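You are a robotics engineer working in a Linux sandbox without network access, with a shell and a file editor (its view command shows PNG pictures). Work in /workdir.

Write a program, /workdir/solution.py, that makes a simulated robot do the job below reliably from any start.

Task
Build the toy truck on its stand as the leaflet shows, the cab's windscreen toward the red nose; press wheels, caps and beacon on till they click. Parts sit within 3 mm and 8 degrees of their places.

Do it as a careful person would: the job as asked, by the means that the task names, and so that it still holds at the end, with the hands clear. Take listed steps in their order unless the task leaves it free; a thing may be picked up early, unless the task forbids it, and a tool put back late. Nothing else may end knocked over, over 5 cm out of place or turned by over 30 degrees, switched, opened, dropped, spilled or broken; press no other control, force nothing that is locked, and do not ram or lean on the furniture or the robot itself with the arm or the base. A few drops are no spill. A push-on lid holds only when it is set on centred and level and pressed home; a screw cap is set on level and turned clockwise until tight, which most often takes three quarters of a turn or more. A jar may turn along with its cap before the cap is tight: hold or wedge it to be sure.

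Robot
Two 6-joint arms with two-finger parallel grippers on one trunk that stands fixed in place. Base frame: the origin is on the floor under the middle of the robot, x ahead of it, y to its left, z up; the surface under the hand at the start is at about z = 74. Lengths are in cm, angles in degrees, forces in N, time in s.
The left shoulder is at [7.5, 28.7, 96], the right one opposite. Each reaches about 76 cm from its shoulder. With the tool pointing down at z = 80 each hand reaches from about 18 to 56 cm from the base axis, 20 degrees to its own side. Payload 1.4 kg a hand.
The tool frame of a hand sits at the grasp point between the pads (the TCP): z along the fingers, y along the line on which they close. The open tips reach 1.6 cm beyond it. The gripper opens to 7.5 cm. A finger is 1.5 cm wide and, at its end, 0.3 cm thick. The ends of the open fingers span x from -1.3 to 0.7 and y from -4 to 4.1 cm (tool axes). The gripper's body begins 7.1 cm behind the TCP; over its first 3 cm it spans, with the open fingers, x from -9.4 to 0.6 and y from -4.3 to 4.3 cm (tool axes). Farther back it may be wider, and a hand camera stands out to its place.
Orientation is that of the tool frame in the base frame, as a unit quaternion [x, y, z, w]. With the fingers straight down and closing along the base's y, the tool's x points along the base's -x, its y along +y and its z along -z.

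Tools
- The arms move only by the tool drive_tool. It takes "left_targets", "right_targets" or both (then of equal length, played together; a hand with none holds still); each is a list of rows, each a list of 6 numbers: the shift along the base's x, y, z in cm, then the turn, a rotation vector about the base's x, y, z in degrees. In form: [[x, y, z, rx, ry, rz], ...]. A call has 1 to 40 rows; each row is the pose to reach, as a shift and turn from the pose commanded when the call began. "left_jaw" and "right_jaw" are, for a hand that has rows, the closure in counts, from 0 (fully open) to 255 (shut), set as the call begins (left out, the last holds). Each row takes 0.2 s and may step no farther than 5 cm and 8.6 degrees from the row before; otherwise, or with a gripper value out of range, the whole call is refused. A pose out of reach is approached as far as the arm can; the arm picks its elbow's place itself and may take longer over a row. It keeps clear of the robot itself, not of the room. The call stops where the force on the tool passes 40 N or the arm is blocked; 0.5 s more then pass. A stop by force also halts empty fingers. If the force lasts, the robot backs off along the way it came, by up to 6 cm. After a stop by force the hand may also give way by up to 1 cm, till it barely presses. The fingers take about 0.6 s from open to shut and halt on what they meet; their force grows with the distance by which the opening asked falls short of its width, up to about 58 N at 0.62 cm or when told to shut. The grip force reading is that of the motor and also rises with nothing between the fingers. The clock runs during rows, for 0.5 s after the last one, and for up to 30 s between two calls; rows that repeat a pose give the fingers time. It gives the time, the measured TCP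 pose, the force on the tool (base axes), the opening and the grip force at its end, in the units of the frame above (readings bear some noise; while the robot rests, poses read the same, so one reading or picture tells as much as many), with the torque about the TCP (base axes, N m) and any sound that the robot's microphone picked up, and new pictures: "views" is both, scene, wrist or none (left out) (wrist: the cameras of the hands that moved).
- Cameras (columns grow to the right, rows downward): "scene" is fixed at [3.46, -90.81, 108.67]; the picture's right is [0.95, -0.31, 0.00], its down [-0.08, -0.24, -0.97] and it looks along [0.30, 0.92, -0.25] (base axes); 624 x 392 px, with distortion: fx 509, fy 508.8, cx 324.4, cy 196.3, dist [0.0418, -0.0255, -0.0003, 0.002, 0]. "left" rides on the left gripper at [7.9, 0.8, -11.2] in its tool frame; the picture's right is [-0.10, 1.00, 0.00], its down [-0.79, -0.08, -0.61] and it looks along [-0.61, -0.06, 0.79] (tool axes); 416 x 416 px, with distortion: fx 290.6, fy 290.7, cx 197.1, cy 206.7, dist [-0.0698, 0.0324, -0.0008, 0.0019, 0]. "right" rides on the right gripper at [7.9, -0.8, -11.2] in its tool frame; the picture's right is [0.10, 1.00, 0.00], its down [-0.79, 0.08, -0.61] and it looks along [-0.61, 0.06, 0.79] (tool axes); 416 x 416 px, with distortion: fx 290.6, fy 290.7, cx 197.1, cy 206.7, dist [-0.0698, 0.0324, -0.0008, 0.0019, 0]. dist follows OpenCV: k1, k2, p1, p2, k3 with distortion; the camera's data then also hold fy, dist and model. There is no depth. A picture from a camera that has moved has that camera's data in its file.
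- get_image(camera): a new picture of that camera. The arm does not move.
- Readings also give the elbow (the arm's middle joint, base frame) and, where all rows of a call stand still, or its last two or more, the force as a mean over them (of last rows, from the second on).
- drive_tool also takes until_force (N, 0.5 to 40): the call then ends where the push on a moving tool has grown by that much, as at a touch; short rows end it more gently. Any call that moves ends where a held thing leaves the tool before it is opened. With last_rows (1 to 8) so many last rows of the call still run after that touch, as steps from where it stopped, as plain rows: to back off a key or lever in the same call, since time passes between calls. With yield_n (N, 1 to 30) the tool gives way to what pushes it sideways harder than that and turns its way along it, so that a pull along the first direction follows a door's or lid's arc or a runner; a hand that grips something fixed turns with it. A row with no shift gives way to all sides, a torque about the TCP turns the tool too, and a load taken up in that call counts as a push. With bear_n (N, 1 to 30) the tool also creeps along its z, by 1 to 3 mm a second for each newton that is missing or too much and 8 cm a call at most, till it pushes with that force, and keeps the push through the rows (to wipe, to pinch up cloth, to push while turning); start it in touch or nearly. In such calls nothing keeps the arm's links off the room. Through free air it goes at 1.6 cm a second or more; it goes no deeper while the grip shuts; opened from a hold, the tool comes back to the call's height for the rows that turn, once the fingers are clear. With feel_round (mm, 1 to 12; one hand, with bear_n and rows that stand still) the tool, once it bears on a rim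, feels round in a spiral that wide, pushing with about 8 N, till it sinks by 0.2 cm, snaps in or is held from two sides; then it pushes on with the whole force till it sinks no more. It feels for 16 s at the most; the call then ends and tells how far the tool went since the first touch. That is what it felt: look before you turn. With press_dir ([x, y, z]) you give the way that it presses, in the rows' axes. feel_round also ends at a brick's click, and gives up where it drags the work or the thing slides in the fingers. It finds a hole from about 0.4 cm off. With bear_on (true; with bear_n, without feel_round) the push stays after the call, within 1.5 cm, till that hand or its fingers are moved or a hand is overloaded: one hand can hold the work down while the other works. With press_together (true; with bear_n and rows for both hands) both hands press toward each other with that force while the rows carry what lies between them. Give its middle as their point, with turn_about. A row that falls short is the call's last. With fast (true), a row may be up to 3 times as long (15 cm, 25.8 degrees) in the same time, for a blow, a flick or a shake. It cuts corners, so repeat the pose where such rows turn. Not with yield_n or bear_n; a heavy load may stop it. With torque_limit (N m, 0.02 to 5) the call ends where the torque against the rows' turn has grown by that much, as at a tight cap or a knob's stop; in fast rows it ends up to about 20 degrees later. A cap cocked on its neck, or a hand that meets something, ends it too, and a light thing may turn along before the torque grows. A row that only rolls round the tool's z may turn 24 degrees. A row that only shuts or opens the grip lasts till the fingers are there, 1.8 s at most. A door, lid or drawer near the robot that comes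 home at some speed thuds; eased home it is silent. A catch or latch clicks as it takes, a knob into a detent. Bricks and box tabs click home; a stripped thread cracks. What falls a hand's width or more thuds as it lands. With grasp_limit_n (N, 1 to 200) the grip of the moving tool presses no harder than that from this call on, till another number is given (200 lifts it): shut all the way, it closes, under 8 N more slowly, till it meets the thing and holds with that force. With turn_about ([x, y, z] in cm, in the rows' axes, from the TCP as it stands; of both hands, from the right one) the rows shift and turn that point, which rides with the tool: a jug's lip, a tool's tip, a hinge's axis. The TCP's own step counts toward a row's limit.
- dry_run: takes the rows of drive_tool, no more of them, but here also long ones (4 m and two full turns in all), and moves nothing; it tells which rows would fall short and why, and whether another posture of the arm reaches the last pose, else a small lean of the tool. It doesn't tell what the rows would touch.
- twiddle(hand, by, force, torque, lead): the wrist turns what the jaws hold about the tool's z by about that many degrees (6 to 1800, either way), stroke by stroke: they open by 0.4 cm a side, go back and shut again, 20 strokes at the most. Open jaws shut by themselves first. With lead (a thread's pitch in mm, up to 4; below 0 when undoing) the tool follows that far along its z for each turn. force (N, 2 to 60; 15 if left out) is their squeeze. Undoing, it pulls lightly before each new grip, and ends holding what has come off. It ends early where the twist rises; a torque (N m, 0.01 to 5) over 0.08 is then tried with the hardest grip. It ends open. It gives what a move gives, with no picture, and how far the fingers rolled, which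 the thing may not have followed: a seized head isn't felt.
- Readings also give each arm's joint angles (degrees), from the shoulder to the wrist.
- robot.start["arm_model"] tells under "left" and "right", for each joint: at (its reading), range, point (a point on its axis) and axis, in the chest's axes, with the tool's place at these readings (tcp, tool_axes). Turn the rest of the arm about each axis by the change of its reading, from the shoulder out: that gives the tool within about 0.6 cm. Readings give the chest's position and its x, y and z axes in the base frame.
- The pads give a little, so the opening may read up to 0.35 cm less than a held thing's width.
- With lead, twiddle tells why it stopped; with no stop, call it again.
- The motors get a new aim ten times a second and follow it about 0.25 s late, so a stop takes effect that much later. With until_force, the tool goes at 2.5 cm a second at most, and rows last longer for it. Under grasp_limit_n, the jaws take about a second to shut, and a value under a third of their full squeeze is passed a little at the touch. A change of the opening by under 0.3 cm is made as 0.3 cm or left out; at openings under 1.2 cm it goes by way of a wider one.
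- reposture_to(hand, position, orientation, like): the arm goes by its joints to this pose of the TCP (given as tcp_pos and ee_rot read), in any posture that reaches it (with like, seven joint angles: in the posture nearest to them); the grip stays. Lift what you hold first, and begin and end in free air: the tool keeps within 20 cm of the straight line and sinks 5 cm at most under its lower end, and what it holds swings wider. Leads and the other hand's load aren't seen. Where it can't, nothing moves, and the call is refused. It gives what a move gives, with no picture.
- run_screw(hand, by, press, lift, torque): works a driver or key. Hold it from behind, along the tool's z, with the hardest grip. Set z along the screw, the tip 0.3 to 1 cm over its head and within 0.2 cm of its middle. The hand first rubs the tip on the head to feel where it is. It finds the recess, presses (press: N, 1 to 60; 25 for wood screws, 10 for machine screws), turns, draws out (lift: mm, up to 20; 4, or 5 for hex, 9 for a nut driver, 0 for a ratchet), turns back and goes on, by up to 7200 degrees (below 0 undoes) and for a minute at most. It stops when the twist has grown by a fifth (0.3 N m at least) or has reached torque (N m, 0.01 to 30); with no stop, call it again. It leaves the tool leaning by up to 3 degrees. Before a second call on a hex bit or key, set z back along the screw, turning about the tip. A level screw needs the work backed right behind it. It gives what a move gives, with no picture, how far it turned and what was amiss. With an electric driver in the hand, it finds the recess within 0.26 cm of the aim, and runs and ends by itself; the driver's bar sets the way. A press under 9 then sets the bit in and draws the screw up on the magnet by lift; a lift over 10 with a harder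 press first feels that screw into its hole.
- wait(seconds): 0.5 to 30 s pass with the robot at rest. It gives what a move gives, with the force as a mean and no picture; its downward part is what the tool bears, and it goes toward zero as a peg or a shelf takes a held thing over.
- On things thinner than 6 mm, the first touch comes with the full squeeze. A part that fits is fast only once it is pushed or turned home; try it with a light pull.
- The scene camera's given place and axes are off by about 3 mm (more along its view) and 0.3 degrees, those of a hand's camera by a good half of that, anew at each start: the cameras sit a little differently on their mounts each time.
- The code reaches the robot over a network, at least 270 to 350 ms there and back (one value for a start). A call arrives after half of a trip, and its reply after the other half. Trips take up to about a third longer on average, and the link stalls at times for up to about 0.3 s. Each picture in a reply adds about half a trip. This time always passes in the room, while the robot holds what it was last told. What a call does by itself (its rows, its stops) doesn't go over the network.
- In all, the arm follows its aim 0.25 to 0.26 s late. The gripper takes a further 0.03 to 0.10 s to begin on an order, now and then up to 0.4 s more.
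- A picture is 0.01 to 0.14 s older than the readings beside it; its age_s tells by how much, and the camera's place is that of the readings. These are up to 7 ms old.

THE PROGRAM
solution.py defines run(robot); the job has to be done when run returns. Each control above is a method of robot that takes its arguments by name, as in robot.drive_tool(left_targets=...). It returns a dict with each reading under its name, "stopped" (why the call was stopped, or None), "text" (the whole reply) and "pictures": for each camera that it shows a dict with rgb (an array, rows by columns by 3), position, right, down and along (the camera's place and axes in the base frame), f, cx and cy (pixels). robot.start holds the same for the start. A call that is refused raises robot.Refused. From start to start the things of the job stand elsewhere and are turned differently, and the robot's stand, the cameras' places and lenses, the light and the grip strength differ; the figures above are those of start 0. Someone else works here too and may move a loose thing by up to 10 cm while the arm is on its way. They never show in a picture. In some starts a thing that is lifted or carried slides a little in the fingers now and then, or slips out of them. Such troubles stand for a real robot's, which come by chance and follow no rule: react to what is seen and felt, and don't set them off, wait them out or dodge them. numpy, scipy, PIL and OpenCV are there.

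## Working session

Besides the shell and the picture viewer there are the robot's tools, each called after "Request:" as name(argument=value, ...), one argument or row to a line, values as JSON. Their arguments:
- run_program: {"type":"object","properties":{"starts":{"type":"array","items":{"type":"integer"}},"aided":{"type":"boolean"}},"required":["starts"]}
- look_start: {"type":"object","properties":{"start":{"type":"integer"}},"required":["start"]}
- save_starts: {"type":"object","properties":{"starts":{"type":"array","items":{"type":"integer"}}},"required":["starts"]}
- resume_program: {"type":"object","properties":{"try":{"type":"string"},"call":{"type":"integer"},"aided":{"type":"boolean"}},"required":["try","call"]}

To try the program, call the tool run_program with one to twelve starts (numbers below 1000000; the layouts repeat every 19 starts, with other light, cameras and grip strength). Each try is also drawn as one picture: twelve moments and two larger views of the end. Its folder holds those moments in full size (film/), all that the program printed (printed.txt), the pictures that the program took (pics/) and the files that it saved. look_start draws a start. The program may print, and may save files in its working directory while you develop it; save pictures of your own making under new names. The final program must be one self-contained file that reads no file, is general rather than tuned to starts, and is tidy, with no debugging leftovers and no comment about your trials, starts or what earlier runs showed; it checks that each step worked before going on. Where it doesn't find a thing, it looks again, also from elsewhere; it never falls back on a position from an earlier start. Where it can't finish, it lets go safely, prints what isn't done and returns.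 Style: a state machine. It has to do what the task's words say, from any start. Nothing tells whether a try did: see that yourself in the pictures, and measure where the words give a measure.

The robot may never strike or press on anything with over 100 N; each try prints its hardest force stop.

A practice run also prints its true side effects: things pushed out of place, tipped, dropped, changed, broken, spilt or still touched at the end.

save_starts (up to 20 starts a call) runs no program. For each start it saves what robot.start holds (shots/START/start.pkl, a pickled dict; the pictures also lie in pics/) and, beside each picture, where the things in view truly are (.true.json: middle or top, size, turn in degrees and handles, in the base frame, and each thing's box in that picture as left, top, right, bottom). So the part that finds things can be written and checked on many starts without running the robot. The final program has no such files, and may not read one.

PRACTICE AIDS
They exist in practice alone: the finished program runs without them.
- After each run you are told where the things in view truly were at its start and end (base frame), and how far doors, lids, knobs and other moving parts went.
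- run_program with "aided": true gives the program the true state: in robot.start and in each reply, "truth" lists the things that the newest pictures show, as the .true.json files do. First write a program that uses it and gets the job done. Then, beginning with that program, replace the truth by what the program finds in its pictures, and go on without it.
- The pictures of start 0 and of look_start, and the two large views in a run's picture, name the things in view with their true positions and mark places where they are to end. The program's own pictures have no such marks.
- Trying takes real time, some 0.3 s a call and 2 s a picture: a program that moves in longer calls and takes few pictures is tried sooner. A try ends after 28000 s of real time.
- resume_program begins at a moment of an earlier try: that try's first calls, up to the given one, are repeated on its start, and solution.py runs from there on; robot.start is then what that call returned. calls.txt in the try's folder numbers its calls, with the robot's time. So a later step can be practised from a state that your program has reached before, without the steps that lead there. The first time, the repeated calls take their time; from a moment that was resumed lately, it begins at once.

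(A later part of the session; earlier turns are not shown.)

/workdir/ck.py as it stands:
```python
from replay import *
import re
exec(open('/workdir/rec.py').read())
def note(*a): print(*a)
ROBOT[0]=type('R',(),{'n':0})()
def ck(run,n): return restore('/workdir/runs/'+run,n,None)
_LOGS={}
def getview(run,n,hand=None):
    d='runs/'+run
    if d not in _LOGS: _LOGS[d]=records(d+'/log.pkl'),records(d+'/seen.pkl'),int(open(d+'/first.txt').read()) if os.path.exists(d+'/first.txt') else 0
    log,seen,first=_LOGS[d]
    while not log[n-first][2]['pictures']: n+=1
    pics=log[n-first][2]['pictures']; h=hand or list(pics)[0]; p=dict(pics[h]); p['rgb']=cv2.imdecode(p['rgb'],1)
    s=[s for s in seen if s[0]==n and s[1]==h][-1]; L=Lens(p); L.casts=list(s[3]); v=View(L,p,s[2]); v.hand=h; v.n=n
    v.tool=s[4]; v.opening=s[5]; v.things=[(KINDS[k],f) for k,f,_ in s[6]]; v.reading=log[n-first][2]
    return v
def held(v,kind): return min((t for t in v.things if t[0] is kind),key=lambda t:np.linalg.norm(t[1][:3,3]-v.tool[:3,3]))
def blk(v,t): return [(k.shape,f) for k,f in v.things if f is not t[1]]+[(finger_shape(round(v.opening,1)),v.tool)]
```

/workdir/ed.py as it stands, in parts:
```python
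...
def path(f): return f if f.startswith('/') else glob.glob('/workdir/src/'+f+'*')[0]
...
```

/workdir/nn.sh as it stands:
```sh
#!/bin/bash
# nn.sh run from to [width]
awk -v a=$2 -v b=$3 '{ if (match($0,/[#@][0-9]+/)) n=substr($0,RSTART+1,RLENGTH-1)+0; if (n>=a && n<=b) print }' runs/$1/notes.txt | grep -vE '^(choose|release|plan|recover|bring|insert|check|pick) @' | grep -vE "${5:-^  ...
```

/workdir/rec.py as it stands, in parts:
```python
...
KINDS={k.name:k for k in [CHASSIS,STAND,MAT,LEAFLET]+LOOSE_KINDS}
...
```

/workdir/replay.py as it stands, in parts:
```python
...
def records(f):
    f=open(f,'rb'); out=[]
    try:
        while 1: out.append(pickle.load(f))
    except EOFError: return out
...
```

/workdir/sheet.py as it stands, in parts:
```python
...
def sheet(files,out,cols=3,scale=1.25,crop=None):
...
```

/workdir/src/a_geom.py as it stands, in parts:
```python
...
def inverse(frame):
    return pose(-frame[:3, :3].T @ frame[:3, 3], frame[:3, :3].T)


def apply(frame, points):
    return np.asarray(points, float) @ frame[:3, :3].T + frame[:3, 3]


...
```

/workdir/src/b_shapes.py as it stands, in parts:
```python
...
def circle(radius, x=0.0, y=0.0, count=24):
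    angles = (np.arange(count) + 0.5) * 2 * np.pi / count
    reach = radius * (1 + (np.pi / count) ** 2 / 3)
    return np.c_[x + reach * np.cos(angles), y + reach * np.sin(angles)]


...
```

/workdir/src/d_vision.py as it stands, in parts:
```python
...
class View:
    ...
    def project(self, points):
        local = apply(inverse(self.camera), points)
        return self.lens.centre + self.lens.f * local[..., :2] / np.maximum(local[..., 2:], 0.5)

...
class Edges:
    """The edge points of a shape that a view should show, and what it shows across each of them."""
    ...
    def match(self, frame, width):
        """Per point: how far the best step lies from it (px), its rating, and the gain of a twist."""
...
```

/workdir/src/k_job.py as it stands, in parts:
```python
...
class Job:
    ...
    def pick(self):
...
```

```bash
cd /workdir && export OMP_NUM_THREADS=1 OPENBLAS_NUM_THREADS=1; python3 te.py 017_start1 motor 30 38 | cut -c1-150; python3 te.py 017_start1 spacer 430 440 | cut -c1-150; ./nn.sh 017_start14 196 250 150; python3 show.py 017_start14 4 1.6 90,80,340,330 201 203 204 205 210 240 241 243
```

```text
31 err [ 0.38 -0.25 -0.03] tool [-0.3  -0.18  0.29] grip [-0.01 -0.    1.86] ax [-0.64  0.   -0.77] w 6.17 z 75.6
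32 err [ 0.33 -0.2   0.06] tool [-0.31 -0.14  0.18] grip [-0.02 -0.01  1.88] ax [-0.64  0.01 -0.77] w 6.17 z 78.2
33 err [ 0.2  -0.01 -0.12] tool [-0.16 -0.16  0.03] grip [-0.03 -0.02  1.91] ax [-0.66  0.01 -0.75] w 6.17 z 79.0
36 err [ 0.15 -0.02 -0.25] tool [-0.21 -0.13  0.16] grip [-2.02 -0.13  4.55] ax [-0.78 -0.   -0.63] w 6.87 z 76.2
37 err [ 0.14 -0.04 -0.13] tool [-0.16  0.05  0.09] grip [1.25 0.98 6.45] ax [-0.36  0.78 -0.5 ] w 6.87 z 76.2
430 err [-0.28 -0.03  0.03] tool [ 0.18 -0.21 -0.03] grip [-0.02 -0.24  4.62] ax [0. 0. 1.] w 2.49 z 75.1
431 err [-0.28 -0.02  0.02] tool [ 0.18 -0.21 -0.03] grip [-0.35 -0.01  2.31] ax [-0.01  0.    1.  ] w 2.49 z 75.1
434 err [-0.3   0.05  0.04] tool [ 0.25 -0.18 -0.04] grip [-0.21  0.    1.07] ax [0. 0. 1.] w 1.18 z 75.1
435 err [-0.27  0.03 -0.02] tool [ 0.22 -0.16  0.02] grip [-0.27 -0.    1.06] ax [-0.01 -0.    1.  ] w 1.18 z 78.3
436 err [-0.13 -0.11 -0.02] tool [-0.11 -0.13  0.02] grip [-0.28 -0.    1.08] ax [-0.01  0.    1.  ] w 1.18 z 84.3
437 err [-0.12 -0.04 -0.04] tool [-0.04 -0.12  0.04] grip [-0.29 -0.    1.09] ax [-0.01  0.    1.  ] w 1.18 z 82.1
438 err [-0.09 -0.15 -0.1 ] tool [-0.15 -0.09  0.1 ] grip [-0.29 -0.    1.1 ] ax [-0.01  0.    1.  ] w 1.18 z 82.2
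439 err [-0.05 -0.1  -0.07] tool [-0.1  -0.04  0.07] grip [-0.3  -0.    1.12] ax [-0.  0.  1.] w 1.18 z 81.2
 I mouth wheel #200 off [0.05 0.07 1.04] ang 0.4 F [-2. 1. 7.] w 4.07 
 I adv #201 off [-0.24 -1.11 1.42] ang 1.8 F [-1. 0. 7.] w 4.07 
 I adv #202 off [-0.19 -0.75 2.06] ang 1.4 F [1. -1. -6.] w 4.07 
 #206 drive_tool stop=stopped in row 3 (right hand): the force on the tool passed its limit at 40 N (the readings are from after the stop); the comman
 SETBACK @206 insert: the right hand was held up
 #207 drive_tool stop=stopped in row 4 (right hand): the force on the tool passed its limit at 40 N (the readings are from after the stop); the comman
put_down @207 wheel right
 I adv #209 off [20.37 1.79 -19.2] ang 90.2 F [-0. -7. -3.] w 4.07 
study @211 wheel right
 move wheel right w 4.2 cost 0.4 z [-0. -0.18 -0.98] [0.14 0. -0.99] from [34.4 -34.8 77.2] to [52.7 -14.4 78.2] seat
 I jaws #218 4.07 
 I mouth wheel #223 off [0.03 -0.04 1.25] ang 0.0 F [-2. 1. 5.] w 4.07 
 I adv #224 off [0.08 -0.07 0.36] ang 0.2 F [1. 2. -0.] w 4.07 
 I adv #225 off [0.01 -0.11 0.12] ang 0.7 F [-1. 1. 4.] w 4.07 
 I in #225 off [0.01 -0.11 0.12] ang 0.7 F [-1. 1. 4.] w 4.07 
 relocate #227 wheel cha:49,75/61/0 sta:65,99/25/1 mot:46,86/24/1 mot:60,64/29/0 mot:25,37/30/12! whe:64,90/19/3
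 relocate #228 wheel cha:48,76/127/5 sta:69,95/66/0 mot:38,78/4/0! mot:56,78/54/1 mot:52,80/61/3 mot:56,78/62/61! whe:85,95/23/13 whe:67,93/31/0 whe:5
 SETBACK @230 check: the wheel does not sit in its place
study @230 wheel right
 move wheel left w 4.2 cost 4.5 z [0.81 0.04 -0.58] [0.5 0.29 -0.82] from [40.5 15.8 75.9] to [38.3 8.1 77.3] rest
 I jaws #236 4.05 
 relocate #238 wheel cha:59,82/30/0 sta:38,60/9/1! mot:41,59/4/0! whe:51,68/25/1
put_down @238 wheel left
study @243 wheel left
 move wheel right w 4.2 cost 1.2 z [0.09 0.05 -0.99] [0.18 0.25 -0.95] from [38.4 8.5 77.1] to [42.6 -14.4 78.1] seat
 I jaws #250 4.07 
```

View /workdir/v/a.png

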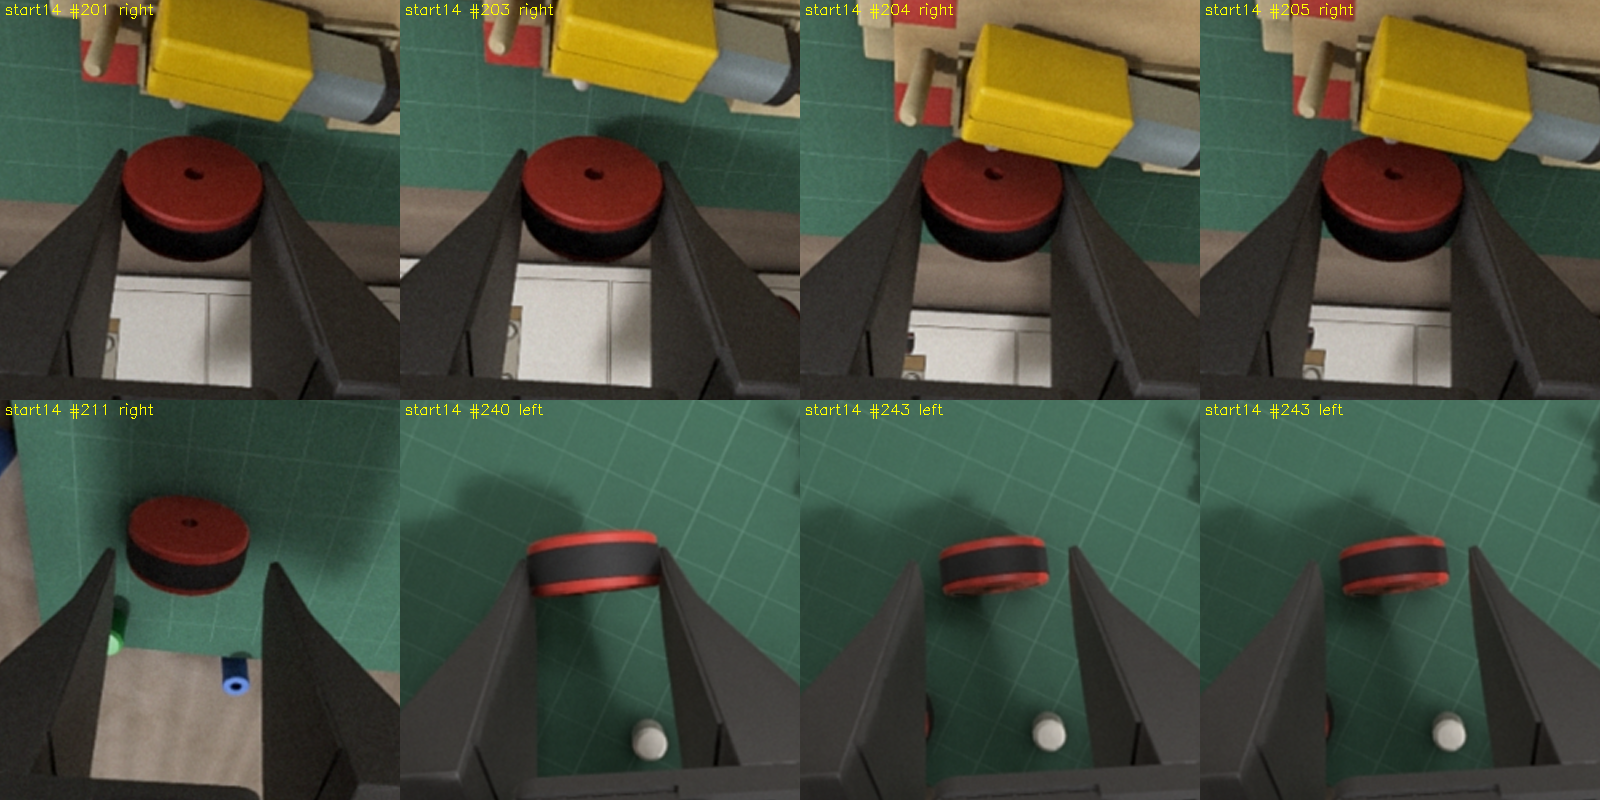

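```bash
cd /workdir && export OMP_NUM_THREADS=1 OPENBLAS_NUM_THREADS=1; ./nn.sh 017_start14 190 207 170 XXX; python3 te.py 017_start14 wheel 194 206 | cut -c1-150; python3 show.py 017_start14 3 1.2 - +196 +199 +200 +201 +203 +204
```

```text
 #190 r cha:57,87/65/6 sta:43,64/15/2 mot:41,82/8/1 mot:47,63/19/1 mot:7,15/6/1! whe:31,78/12/0
 #191 r cha:58,86/66/2 sta:44,68/15/2 mot:42,89/9/0 mot:49,62/20/1 mot:4,12/4/1! whe:26,75/11/0
 #192 r cha:56,84/63/1 sta:47,66/16/2 mot:45,88/10/0 mot:55,65/22/0 mot:14,24/13/2! whe:22,71/10/0
 #193 r cha:57,84/63/1 sta:49,70/16/1 mot:37,88/8/0 mot:55,63/22/0 mot:14,26/13/3! whe:27,74/11/0
 I mouth wheel #193 off [-0.05 -0.03 1.27] ang 0.1 F [-1. -0. 6.] w 4.07 
 #194 r cha:52,83/59/1 sta:55,90/20/3 mot:49,84/11/0 mot:56,60/26/0 mot:51,65/47/15 whe:41,95/13/0
 I adv #194 off [0.1 -0.06 0.71] ang 4.1 F [-2. 1. 6.] w 4.07 
 I adv #195 off [-0.37 -0.87 2.55] ang 2.6 F [2. -6. -4.] w 4.07 
 #196 r cha:46,76/56/9 sta:46,78/18/7 mot:22,61/6/3 mot:46,58/21/7 mot:20,32/18/2! whe:47,92/17/0
 #197 r cha:44,73/56/12 sta:12,15/4/5! mot:11,50/3/6! mot:35,45/13/12! mot:21,37/18/0! whe:48,90/22/0
 #198 r cha:45,73/46/2 sta:49,63/16/5 mot:32,58/10/2! mot:14,25/13/2! whe:50,92/27/0
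 #199 r cha:47,75/48/2 sta:50,57/17/2 mot:40,64/12/0 mot:13,30/12/3! whe:52,92/27/0
 #200 r cha:50,77/59/1 sta:62,82/23/6 mot:45,70/11/1 mot:50,60/22/1 mot:16,28/14/6! whe:51,97/19/0
 I mouth wheel #200 off [0.05 0.07 1.04] ang 0.4 F [-2. 1. 7.] w 4.07 
 #201 r cha:51,81/56/6 sta:71,86/23/3 mot:34,67/13/0 mot:20,35/17/5! whe:53,93/28/0
 I adv #201 off [-0.24 -1.11 1.42] ang 1.8 F [-1. 0. 7.] w 4.07 
 I adv #202 off [-0.19 -0.75 2.06] ang 1.4 F [1. -1. -6.] w 4.07 
 #203 r cha:53,81/53/3 sta:77,90/25/0 mot:35,66/13/0 mot:12,19/12/6! whe:58,92/32/0
 #204 r NOGRID cha:10,26/11/10! sta:10,17/3/1! mot:1,5/0/0! mot:5,8/6/2! whe:41,77/21/0
 #205 r NOGRID cha:9,26/10/9! sta:11,24/3/1! mot:1,5/0/0! mot:17,29/21/10! whe:43,81/22/0
 #206 drive_tool stop=stopped in row 3 (right hand): the force on the tool passed its limit at 40 N (the readings are from after the stop); the commanded pose is now the 
 #206 r NOGRID cha:7,23/9/16! sta:8,12/2/3! mot:1,17/0/0! mot:10,18/9/6! whe:9,39/3/0!
 SETBACK @206 insert: the right hand was held up
 #207 drive_tool stop=stopped in row 4 (right hand): the force on the tool passed its limit at 40 N (the readings are from after the stop); the commanded pose is now the 
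put_down @207 wheel right
194 err [ 0.05 -0.01 -0.11] tool [-0.04 -0.01  0.12] grip [-0.22  0.    0.55] ax [-1.    0.    0.06] w 4.07 z 78.3
196 err [ 0.09  0.01 -0.04] tool [-0.09  0.01  0.04] grip [-0.22  0.    0.55] ax [-1.    0.    0.06] w 4.07 z 78.1
197 err [ 0.24  0.19 -0.11] tool [-0.24  0.19  0.12] grip [-0.22  0.    0.55] ax [-1.    0.    0.06] w 4.07 z 78.6
198 err [ 0.28  0.12 -0.09] tool [-0.28  0.12  0.1 ] grip [-0.22  0.    0.56] ax [-1.    0.01  0.07] w 4.07 z 79.1
199 err [ 0.19  0.09 -0.11] tool [-0.18  0.09  0.12] grip [-0.22  0.    0.56] ax [-1.    0.01  0.07] w 4.07 z 79.0
200 err [-0.01  0.   -0.12] tool [0.01 0.   0.12] grip [-0.22  0.    0.56] ax [-1.    0.01  0.07] w 4.07 z 78.2
201 err [ 0.22  0.07 -0.17] tool [-0.21  0.07  0.18] grip [-0.22  0.    0.57] ax [-1.    0.01  0.07] w 4.07 z 79.4
203 err [ 0.15  0.07 -0.18] tool [-0.14  0.07  0.19] grip [-0.22  0.    0.57] ax [-1.    0.01  0.07] w 4.07 z 79.7
204 err [1.18 0.29 0.6 ] tool [-1.21  0.29 -0.54] grip [-0.22  0.    0.57] ax [-1.    0.01  0.07] w 4.07 z 78.3
205 err [1.07 0.33 0.57] tool [-1.1   0.33 -0.51] grip [-0.22  0.    0.57] ax [-1.    0.01  0.07] w 4.07 z 78.4
```

View /workdir/v/a.png

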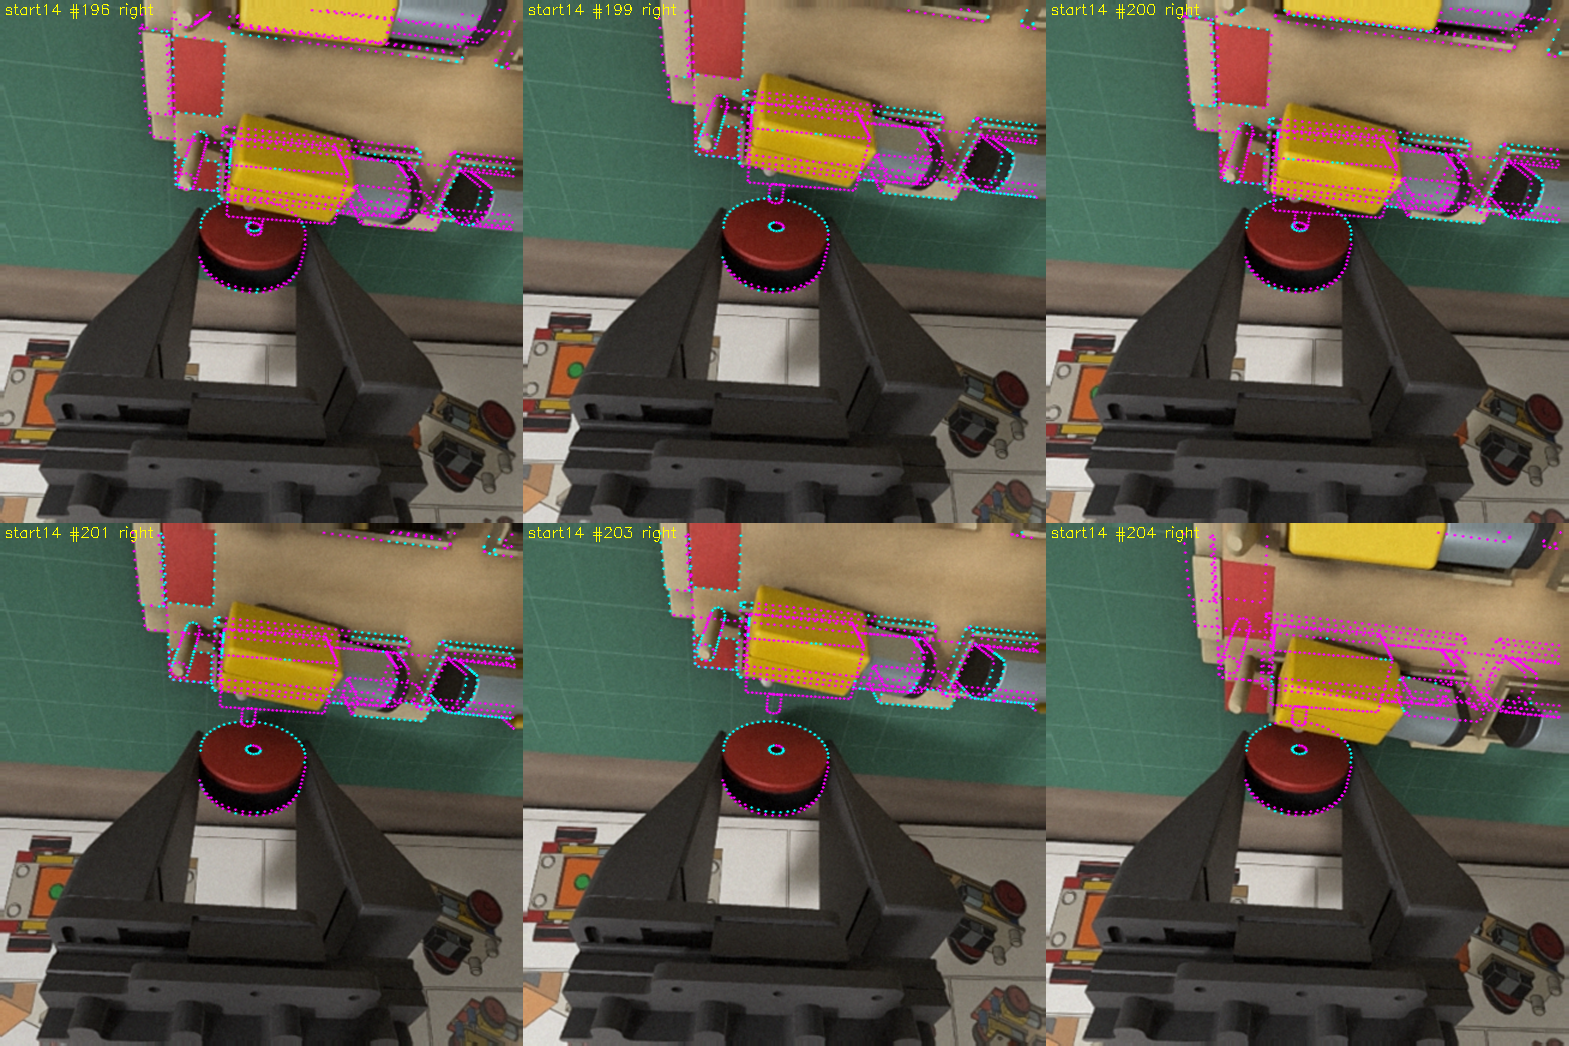

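```bash
cd /workdir && export OMP_NUM_THREADS=1 OPENBLAS_NUM_THREADS=1; f(){ echo "== $1"; python3 te.py 017_start$1 motor $2 $3 $4| sed -E 's/ +/ /g; s/\[ /[/g' | awk '{print}' | sed -E 's/tool \[[^]]*\] //' | cut -c1-110; }; f 1 70 80 2; f 3 127 137 2; f 6 188 236 6; f 12 114 126 2; f 14 82 104 3; ./nn.sh 017_start14 75 104 120; python3 t44.py 014 015 013 012| cut -c1-300
```

```text
== 1
72 err [-0.11 -0.09 -0.02] grip [0.48 -0.01 1.67] ax [0. -1. 0.] w 1.82 z 76.2
74 err [-0.07 0.01 0.29] grip [0.53 -0.01 1.34] ax [0. -1. 0.03] w 1.82 z 81.4
76 err [-0.05 0.07 0.27] grip [0.56 -0.02 1.28] ax [0. -1. 0.03] w 1.82 z 78.7
78 err [0.01 0.08 0.38] grip [0.57 -0.01 1.27] ax [0. -1. 0.03] w 1.81 z 78.7
== 3
127 err [-0.01 0.04 -0.04] grip [0.48 -0. 1.72] ax [0. -1. 0.01] w 1.79 z 76.2
129 err [0.07 0.06 0.01] grip [0.49 0.01 1.69] ax [0. -1. 0.01] w 1.79 z 81.5
131 err [0.05 0.08 -0.03] grip [0.51 0.02 1.67] ax [-0. -1. 0.02] w 1.79 z 79.0
133 err [0.1 0.01 0.3 ] grip [0.37 0.04 1.43] ax [0.02 -1. 0.01] w 1.79 z 78.9
135 err [0.05 0.08 0.3 ] grip [0.39 0.04 1.4 ] ax [0.02 -1. 0.01] w 1.79 z 78.6
== 6
188 err [0.02 0.03 -0.07] grip [0.59 0.01 1.6 ] ax [0. -1. 0.] w 1.8 z 76.2
194 err [0.04 0.05 0.03] grip [0.63 0.04 1.53] ax [-0. -1. 0.02] w 1.8 z 78.7
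200 err [0.07 0.18 0.27] grip [0.65 0.04 1.24] ax [0.01 -1. 0.02] w 1.8 z 78.5
212 err [0.12 0.21 0.32] grip [0.64 0.04 1.23] ax [0.01 -1. 0.03] w 1.78 z 78.8
218 err [0.07 0.15 0.27] grip [0.64 0.04 1.25] ax [0.01 -1. 0.02] w 1.78 z 78.7
== 12
116 err [-0.03 -0.04 -0.11] grip [0.44 -0.03 1.78] ax [-0. 1. 0.01] w 1.79 z 79.1
118 err [0. 0.03 -0.01] grip [0.46 -0.04 1.76] ax [-0. 1. 0.01] w 1.79 z 78.8
120 err [-0.05 0.02 0. ] grip [0.47 -0.04 1.74] ax [-0.01 1. 0.02] w 1.79 z 79.3
122 err [-0.01 0.07 0.11] grip [0.51 -0.04 1.61] ax [-0.01 1. 0.03] w 1.79 z 78.7
124 err [-0.04 0.09 0.11] grip [0.51 -0.04 1.6 ] ax [-0.01 1. 0.03] w 1.79 z 78.8
== 14
82 err [0.06 -0.01 -0.07] grip [-0.7 0. 1.67] ax [-0. -1. -0.01] w 1.78 z 81.7
85 err [0.06 -0.02 -0.08] grip [-0.69 0.01 1.66] ax [-0. -1. -0.01] w 1.78 z 79.0
88 err [0.04 0.04 -0.06] grip [-0.69 0.02 1.66] ax [-0. -1. -0.01] w 1.78 z 78.3
91 err [0.05 -0.07 0.1 ] grip [-0.09 0.1 4.19] ax [0.01 -1. 0.02] w 2.4 z 78.2
94 err [0.05 -0.04 -0.07] grip [2.25 -0.02 4.5 ] ax [-0.64 0. -0.77] w 7.39 z 76.7
100 err [0.03 0.05 -0.22] grip [-0.24 0.01 1.81] ax [-0.66 -0.01 -0.75] w 6.18 z 78.9
103 err [0.06 -0.02 -0.02] grip [-2.13 -0.1 4.12] ax [-0.79 0.08 -0.6 ] w 6.78 z 76.2
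 move motor left w 1.86 cost 1.0 z [0.26 -0.07 -0.96] [-0. -0.26 -0.97] from [51.9 20.3 76.1] to [45.1 -4.2 78.2] seat
 I jaws #79 1.78 
 I mouth motor #87 off [0. -0.02 0.98] ang [-0.1 0.1 -0.] F [1. 0. 1.] w 1.78 
 I adv #88 off [-0.04 -0.04 0.05] ang [0. -0.1 -0.] F [3. 4. 3.] w 1.78 
 I adv #89 off [-0.03 -0.03 0.03] ang [0. -0.1 -0.] F [1. 2. 5.] w 1.78 
 I in #89 off [-0.03 -0.03 0.03] ang [0. -0.1 -0.] F [1. 2. 5.] w 1.78 
 I sits motor #91 off [-0.04 -0.01 0.12] ang [1.4 -1.1 -0.2] F [-0. -0. -1.] w 2.40 
study @91 motor left
 move motor left w 6.3 cost 3.3 z [0.58 -0.29 -0.76] [-0.37 -0.44 -0.82] from [47. 13.2 75.9] to [39.8 6.6 76.5] rest
 I jaws #97 6.18 
put_down @99 motor left
study @103 motor left
 move motor right w 1.86 cost 0.5 z [-0.12 0.13 -0.98] [0. 0.17 -0.98] from [39.9 6.9 76.1] to [50.4 -4.2 78.2] seat
012_start18 0 
/012_start3 0 Traceback (most recent call last):
  File "/workdir/t44.py", line 5, in <module>
    log=records(d+'/log.pkl'); seen=records(d+'/seen.pkl'); cur=[]; out=[]; N=0
                                    ~~~~~~~^^^^^^^^^^^^^^^
  File "/workdir/replay.py", line 3, in records
    f=open(f,'rb'); out=[]
FileNotFoundError: [Errno 2] No such file or directory: 'runs/013_start12/seen.pkl'
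```

```bash
cd /workdir && export OMP_NUM_THREADS=1 OPENBLAS_NUM_THREADS=1; python3 t44.py 014 015 2>&1| cut -c1-300; grep -l "held thing left\|slipped out" runs/*/notes.txt | tr '\n' ' '; cat replay.py ck.py | cut -c1-220
```

```text
014_start12 0 
014_start18 0 
/014_start3 0 
/014_start7 0 
015_start12 0 
015_start18 0 
/015_start3 0 
/015_start5 0 
/015_start7 0 
/015_start8 0 
runs/012_start3/notes.txt runs/015_start3/notes.txt runs/017_start12/notes.txt runs/017_start3/notes.txt from dev import *
def records(f):
    f=open(f,'rb'); out=[]
    try:
        while 1: out.append(pickle.load(f))
    except EOFError: return out
def loadlog(d,pics=True):
    log=records(d+'/log.pkl')
    if len(log)==1: log=log[0]
    for n,kw,r in log:
        for p in r['pictures'].values():
            if pics: p['rgb']=cv2.imdecode(p['rgb'],1)
    return log
def brief(v): return ' '.join('%s:%.2f/%d/%.0f'%(str(k)[:3],x.quality,x.support,x.surprise) for k,x in v.fits.items() if x.expected>8)
NAMES={'drive motor':'motor','bottle cap wheel':'wheel','spacer':'spacer','post cap':'cap','truck cab':'cab','battery pack':'battery','truck deck':'deck','beacon':'beacon'}
def truth(s):
    out={}
    for f in glob.glob(f'/workdir/shots/{s%19}/pics/*.true.json'):
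        for t in json.load(open(f))['things']:
            if t['name'] in NAMES: out[(NAMES[t['name']],tuple(t['centre']))]=t
    return [(k[0],np.array(k[1]),t) for k,t in out.items()]
def tile(v,t,frame,text,S=150):
    c=v.project(apply(frame,t.shape.middle)); r=max(16,1.5*v.lens.f*t.shape.radius/np.linalg.norm(frame[:3,3]-v.camera[:3,3]))
    sc=S/(2*r); M=np.array([[sc,0,S/2-sc*c[0]],[0,sc,S/2-sc*c[1]]])
    im=cv2.warpAffine(v.rgb.clip(0,255).astype(np.uint8)[:,:,::-1].copy(),M,(S,S),flags=cv2.INTER_CUBIC)
    e=Edges(v,t.shape,frame,0)
    if len(e.points):
        for p in e.pixels: cv2.circle(im,tuple(np.round((p*sc+M[:,2])*16).astype(int)),6,(255,0,255),-1,cv2.LINE_AA,4)
    for k,l in enumerate(text.split('|')): cv2.putText(im,l,(2,10+k*(S-14)),0,.36,(0,255,255),1)
    return im
from replay import *
import re
exec(open('/workdir/rec.py').read())
def note(*a): print(*a)
ROBOT[0]=type('R',(),{'n':0})()
def ck(run,n): return restore('/workdir/runs/'+run,n,None)
_LOGS={}
def getview(run,n,hand=None):
    d='runs/'+run
    if d not in _LOGS: _LOGS[d]=records(d+'/log.pkl'),records(d+'/seen.pkl'),int(open(d+'/first.txt').read()) if os.path.exists(d+'/first.txt') else 0
    log,seen,first=_LOGS[d]
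    while not log[n-first][2]['pictures']: n+=1
    pics=log[n-first][2]['pictures']; h=hand or list(pics)[0]; p=dict(pics[h]); p['rgb']=cv2.imdecode(p['rgb'],1)
    s=[s for s in seen if s[0]==n and s[1]==h][-1]; L=Lens(p); L.casts=list(s[3]); v=View(L,p,s[2]); v.hand=h; v.n=n
    v.tool=s[4]; v.opening=s[5]; v.things=[(KINDS[k],f) for k,f,_ in s[6]]; v.reading=log[n-first][2]
    return v
def held(v,kind): return min((t for t in v.things if t[0] is kind),key=lambda t:np.linalg.norm(t[1][:3,3]-v.tool[:3,3]))
def blk(v,t): return [(k.shape,f) for k,f in v.things if f is not t[1]]+[(finger_shape(round(v.opening,1)),v.tool)]
```

```bash
cd /workdir && export OMP_NUM_THREADS=1 OPENBLAS_NUM_THREADS=1; cat > t45.py <<'E'
# image shift of the held part's estimate between consecutive pictures
from ck import *
import sys
for d in sorted(sum([glob.glob('runs/%s*'%p) for p in sys.argv[1:]],[])):
    if not os.path.exists(d+'/seen.pkl'): continue
    seen=records(d+'/seen.pkl'); prev=None; out=[]; N=0
    for n,h,cam,_,tool,op,th in seen:
        c=[(k,f,tk) for k,f,tk in th if k in('motor','wheel','spacer','deck') and np.linalg.norm((inverse(tool)@f)[:3,3]-[0,0,1])<(5 if k=='deck' else 2.6) and abs((inverse(tool)@f)[1,3])<.1 and abs(op-dict(motor=1.8,wheel=4.07,spacer=1.18,deck=5.5)[k])<.15]
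        if not c: prev=None; continue
        k,f,tk=c[0]; sh=KINDS[k].shape; pts=apply(inverse(cam)@f,sh.corners if k in('motor','deck') else np.array([[0,0,1.],[0,0,-1]])); px=290*pts[:,:2]/pts[:,2:]
        if prev and prev[0]==k and n-prev[2]<3:
            dd=np.sqrt(((px-prev[1])**2).sum(1).mean())
            if dd>4: out.append('%d %s %.0fpx'%(n,k[:3],dd))
        else: N+=1
        prev=k,px,n
    print(d[5:],N,'; '.join(out[:14]))
E
python3 t45.py 012 014 015 017; grep -h -B3 -A3 "held thing left" runs/017_start12/notes.txt runs/017_start3/notes.txt | cut -c1-200
```

```text
012_start18 10 
012_start3 11 
014_start12 6 
014_start18 5 
014_start3 5 
014_start7 8 86 whe 13px
015_start12 38 
015_start18 1 
015_start3 15 
015_start5 17 86 mot 10px; 87 mot 10px; 191 whe 11px; 260 spa 9px; 316 spa 9px
015_start7 51 145 mot 4px; 280 mot 4px
015_start8 9 190 mot 4px; 192 mot 4px; 228 mot 5px
017_start0 23 
017_start1 23 74 mot 4px; 114 mot 5px; 148 mot 8px; 168 mot 4px
017_start12 5 79 mot 6px; 80 mot 5px; 144 mot 5px
017_start14 14 
017_start18 3 
017_start2 19 
017_start3 19 132 mot 8px
017_start5 2 81 mot 4px
017_start6 25 130 mot 5px; 138 mot 7px; 199 mot 4px; 236 mot 4px
017_start7 15 78 mot 9px; 86 mot 6px; 106 mot 9px; 126 mot 10px; 181 mot 9px; 224 mot 10px; 266 mot 11px; 312 mot 9px
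017_start8 21 
017_start9 3 
  #93 l mot:62,90/35/3
  #94 l mot:63,80/69/0
put_down @94 motor left
  #95 drive_tool stop=stopped in row 14 (left hand): the held thing left the tool; the commanded pose is now the measured one
  #95 l mot:3,8/3/1! whe:55,65/11/0
  SETBACK @95 put_down: a move was refused (row 1 steps farther than a row can; nothing moved)
recover @95 motor left
--
  SETBACK @510 insert: the cap does not line up with its place
recover @510 cap right
put_down @511 cap right
  #512 drive_tool stop=stopped in row 8 (right hand): the held thing left the tool; the commanded pose is now the measured one
  #512 r cap:0,6/0/0!
  SETBACK @513 put_down: the right hand was held up on its way
recover @513 cap right
```

```bash
cd /workdir && export OMP_NUM_THREADS=1 OPENBLAS_NUM_THREADS=1; python3 show.py 015_start5 6 1.7 130,130,290,290 189 190 191 258 259 260 314 315 316 014_start7 84 85 86
```

```text
(no output)
```

View /workdir/v/a.png

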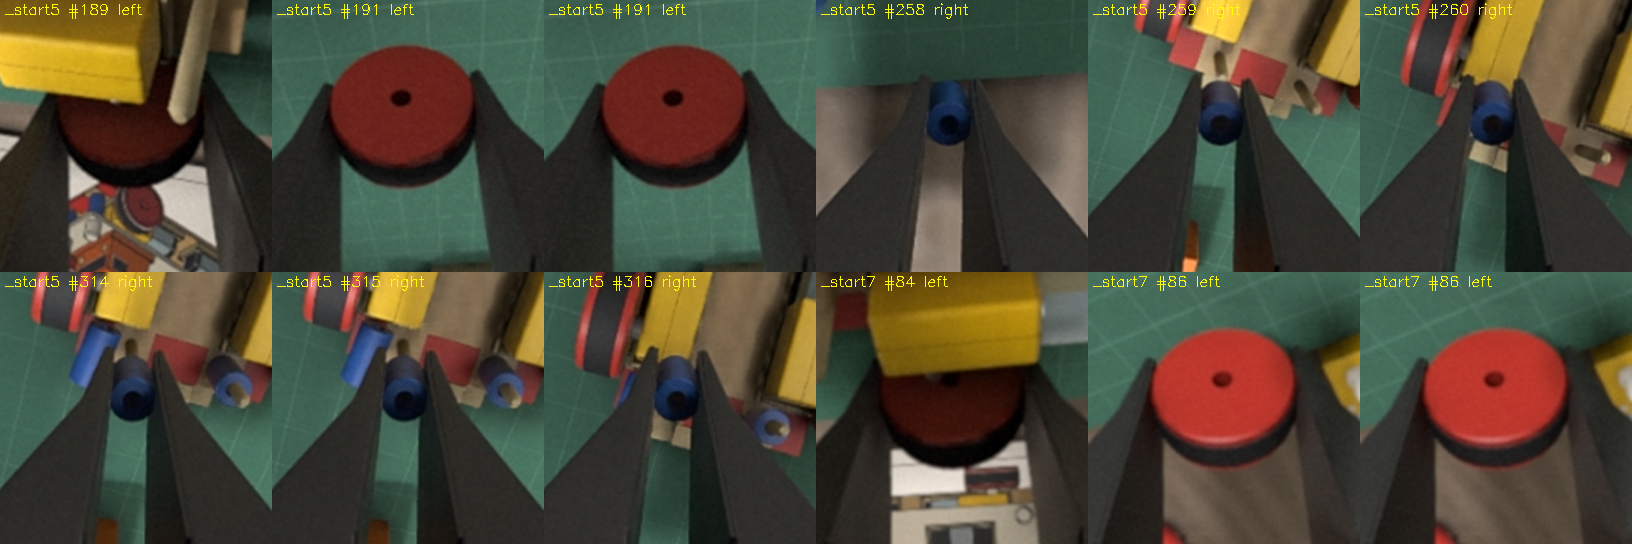

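```bash
cd /workdir && export OMP_NUM_THREADS=1 OPENBLAS_NUM_THREADS=1; cat > t46.py <<'E'
# close tiles of a kind, plain and with the model, from varied directions
from ck import *
import sys
kind=KINDS[sys.argv[1]]; S=260; cands=[]
for s in sys.argv[3:]:
    run='017_start'+s; seen=records('runs/%s/seen.pkl'%run)
    for n,h,cam,_,tool,op,th in seen:
        for k,f,tk in th:
            if k!=kind.name or not tk: continue
            e=apply(inverse(f),cam[:3,3]); d=np.linalg.norm(e); l=apply(inverse(cam),f[:3,3]); px=290*l[:2]/l[2]
            if d<21 and np.linalg.norm(f[:3,3]-tool[:3,3])>4.5 and abs(px[0])<130 and -150<px[1]<-30 and f[2,3]<77.3: cands.append((run,n,h,f,e/d,d))
print(len(cands)); pick=[min(cands,key=lambda c:c[5])]
while len(pick)<int(sys.argv[2]): pick.append(max(cands,key=lambda c:min(np.linalg.norm((c[4]-p[4])*([0,0,1] if kind.spun else 1)) for p in pick)-0.01*c[5]))
ims=[]
for run,n,h,f,e,d in pick:
    v=getview(run,n,h); c=v.project(apply(f,kind.shape.middle)); r=1.1*v.lens.f*kind.shape.radius/d; sc=S/(2*r); M=np.array([[sc,0,S/2-sc*c[0]],[0,sc,S/2-sc*c[1]]])
    im=cv2.warpAffine((v.rgb*1.2).clip(0,255).astype(np.uint8)[:,:,::-1].copy(),M,(S,S),flags=cv2.INTER_CUBIC); im2=im.copy()
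    ed=Edges(v,kind.shape,f,3); g,rt,_=ed.match(f,0.9)
    for p,q in zip(ed.pixels,rt): cv2.circle(im2,tuple(np.round((p*sc+M[:,2])*16).astype(int)),14,(255,255,0) if q>.4 else (255,0,255),-1,cv2.LINE_AA,4)
    cv2.putText(im,'%s #%d'%(run[9:],n),(2,12),0,.4,(0,255,255),1); ims+= [im,im2]
sheet(ims,'v/a.png',6,1)
E
python3 t46.py motor 12 0 3 8 7 14; sed -n 1,151p src/b_shapes.py | grep -n "def \|class \|\"\"\"" 
```

```text
131
7:class Solid:
8:    """A convex prism: an outline in x and y that runs from low to high in z.
11:    """
13:    def __init__(self, outline, low, high, colour, top=None, smooth=False, frame=None, taper=1.0):
34:    def top(self, frame, x, y, grow):
35:        """The height of the solid at this pose over each point of the floor; 0 beside it."""
44:def rectangle(x_low, x_high, y_low, y_high):
49:def circle(radius, x=0.0, y=0.0, count=24):
55:def box(x_low, x_high, y_low, y_high, z_low, z_high, colour, **options):
59:def cylinder(radius, low, high, colour, x=0.0, y=0.0, count=24, **options):
63:def fence(x_low, x_high, y_low, y_high, wall, height, colour):
64:    """Four low walls whose outer faces form the given rectangle."""
70:def patch(outline, height, colour, ground, frame=None):
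71:    """A flat mark of one colour on a face of another."""
76:class Shape:
77:    """A rigid thing of solids and marks, with points along the edges that a camera can find.
81:    """
83:    def __init__(self, solids, marks=(), plain=(), step=0.2, creases=True):
114:    def without_seams(self, rows):
115:        """Drops edge points that are buried or lie in a plain joint; a half buried edge becomes a flat line."""
131:    def hides(self, eye, points, grow=0.0, short=0.06):
132:        """Which of the points (own frame) lie in or behind this shape, seen from the eye."""
142:    def distances(self, points):
143:        """A lower bound of each point's distance from each solid, negative inside it."""
146:    def distance(self, points):
149:    def near(self, points, margin):
150:        """Those of the points that lie within a margin of the shape's bounding box."""
```

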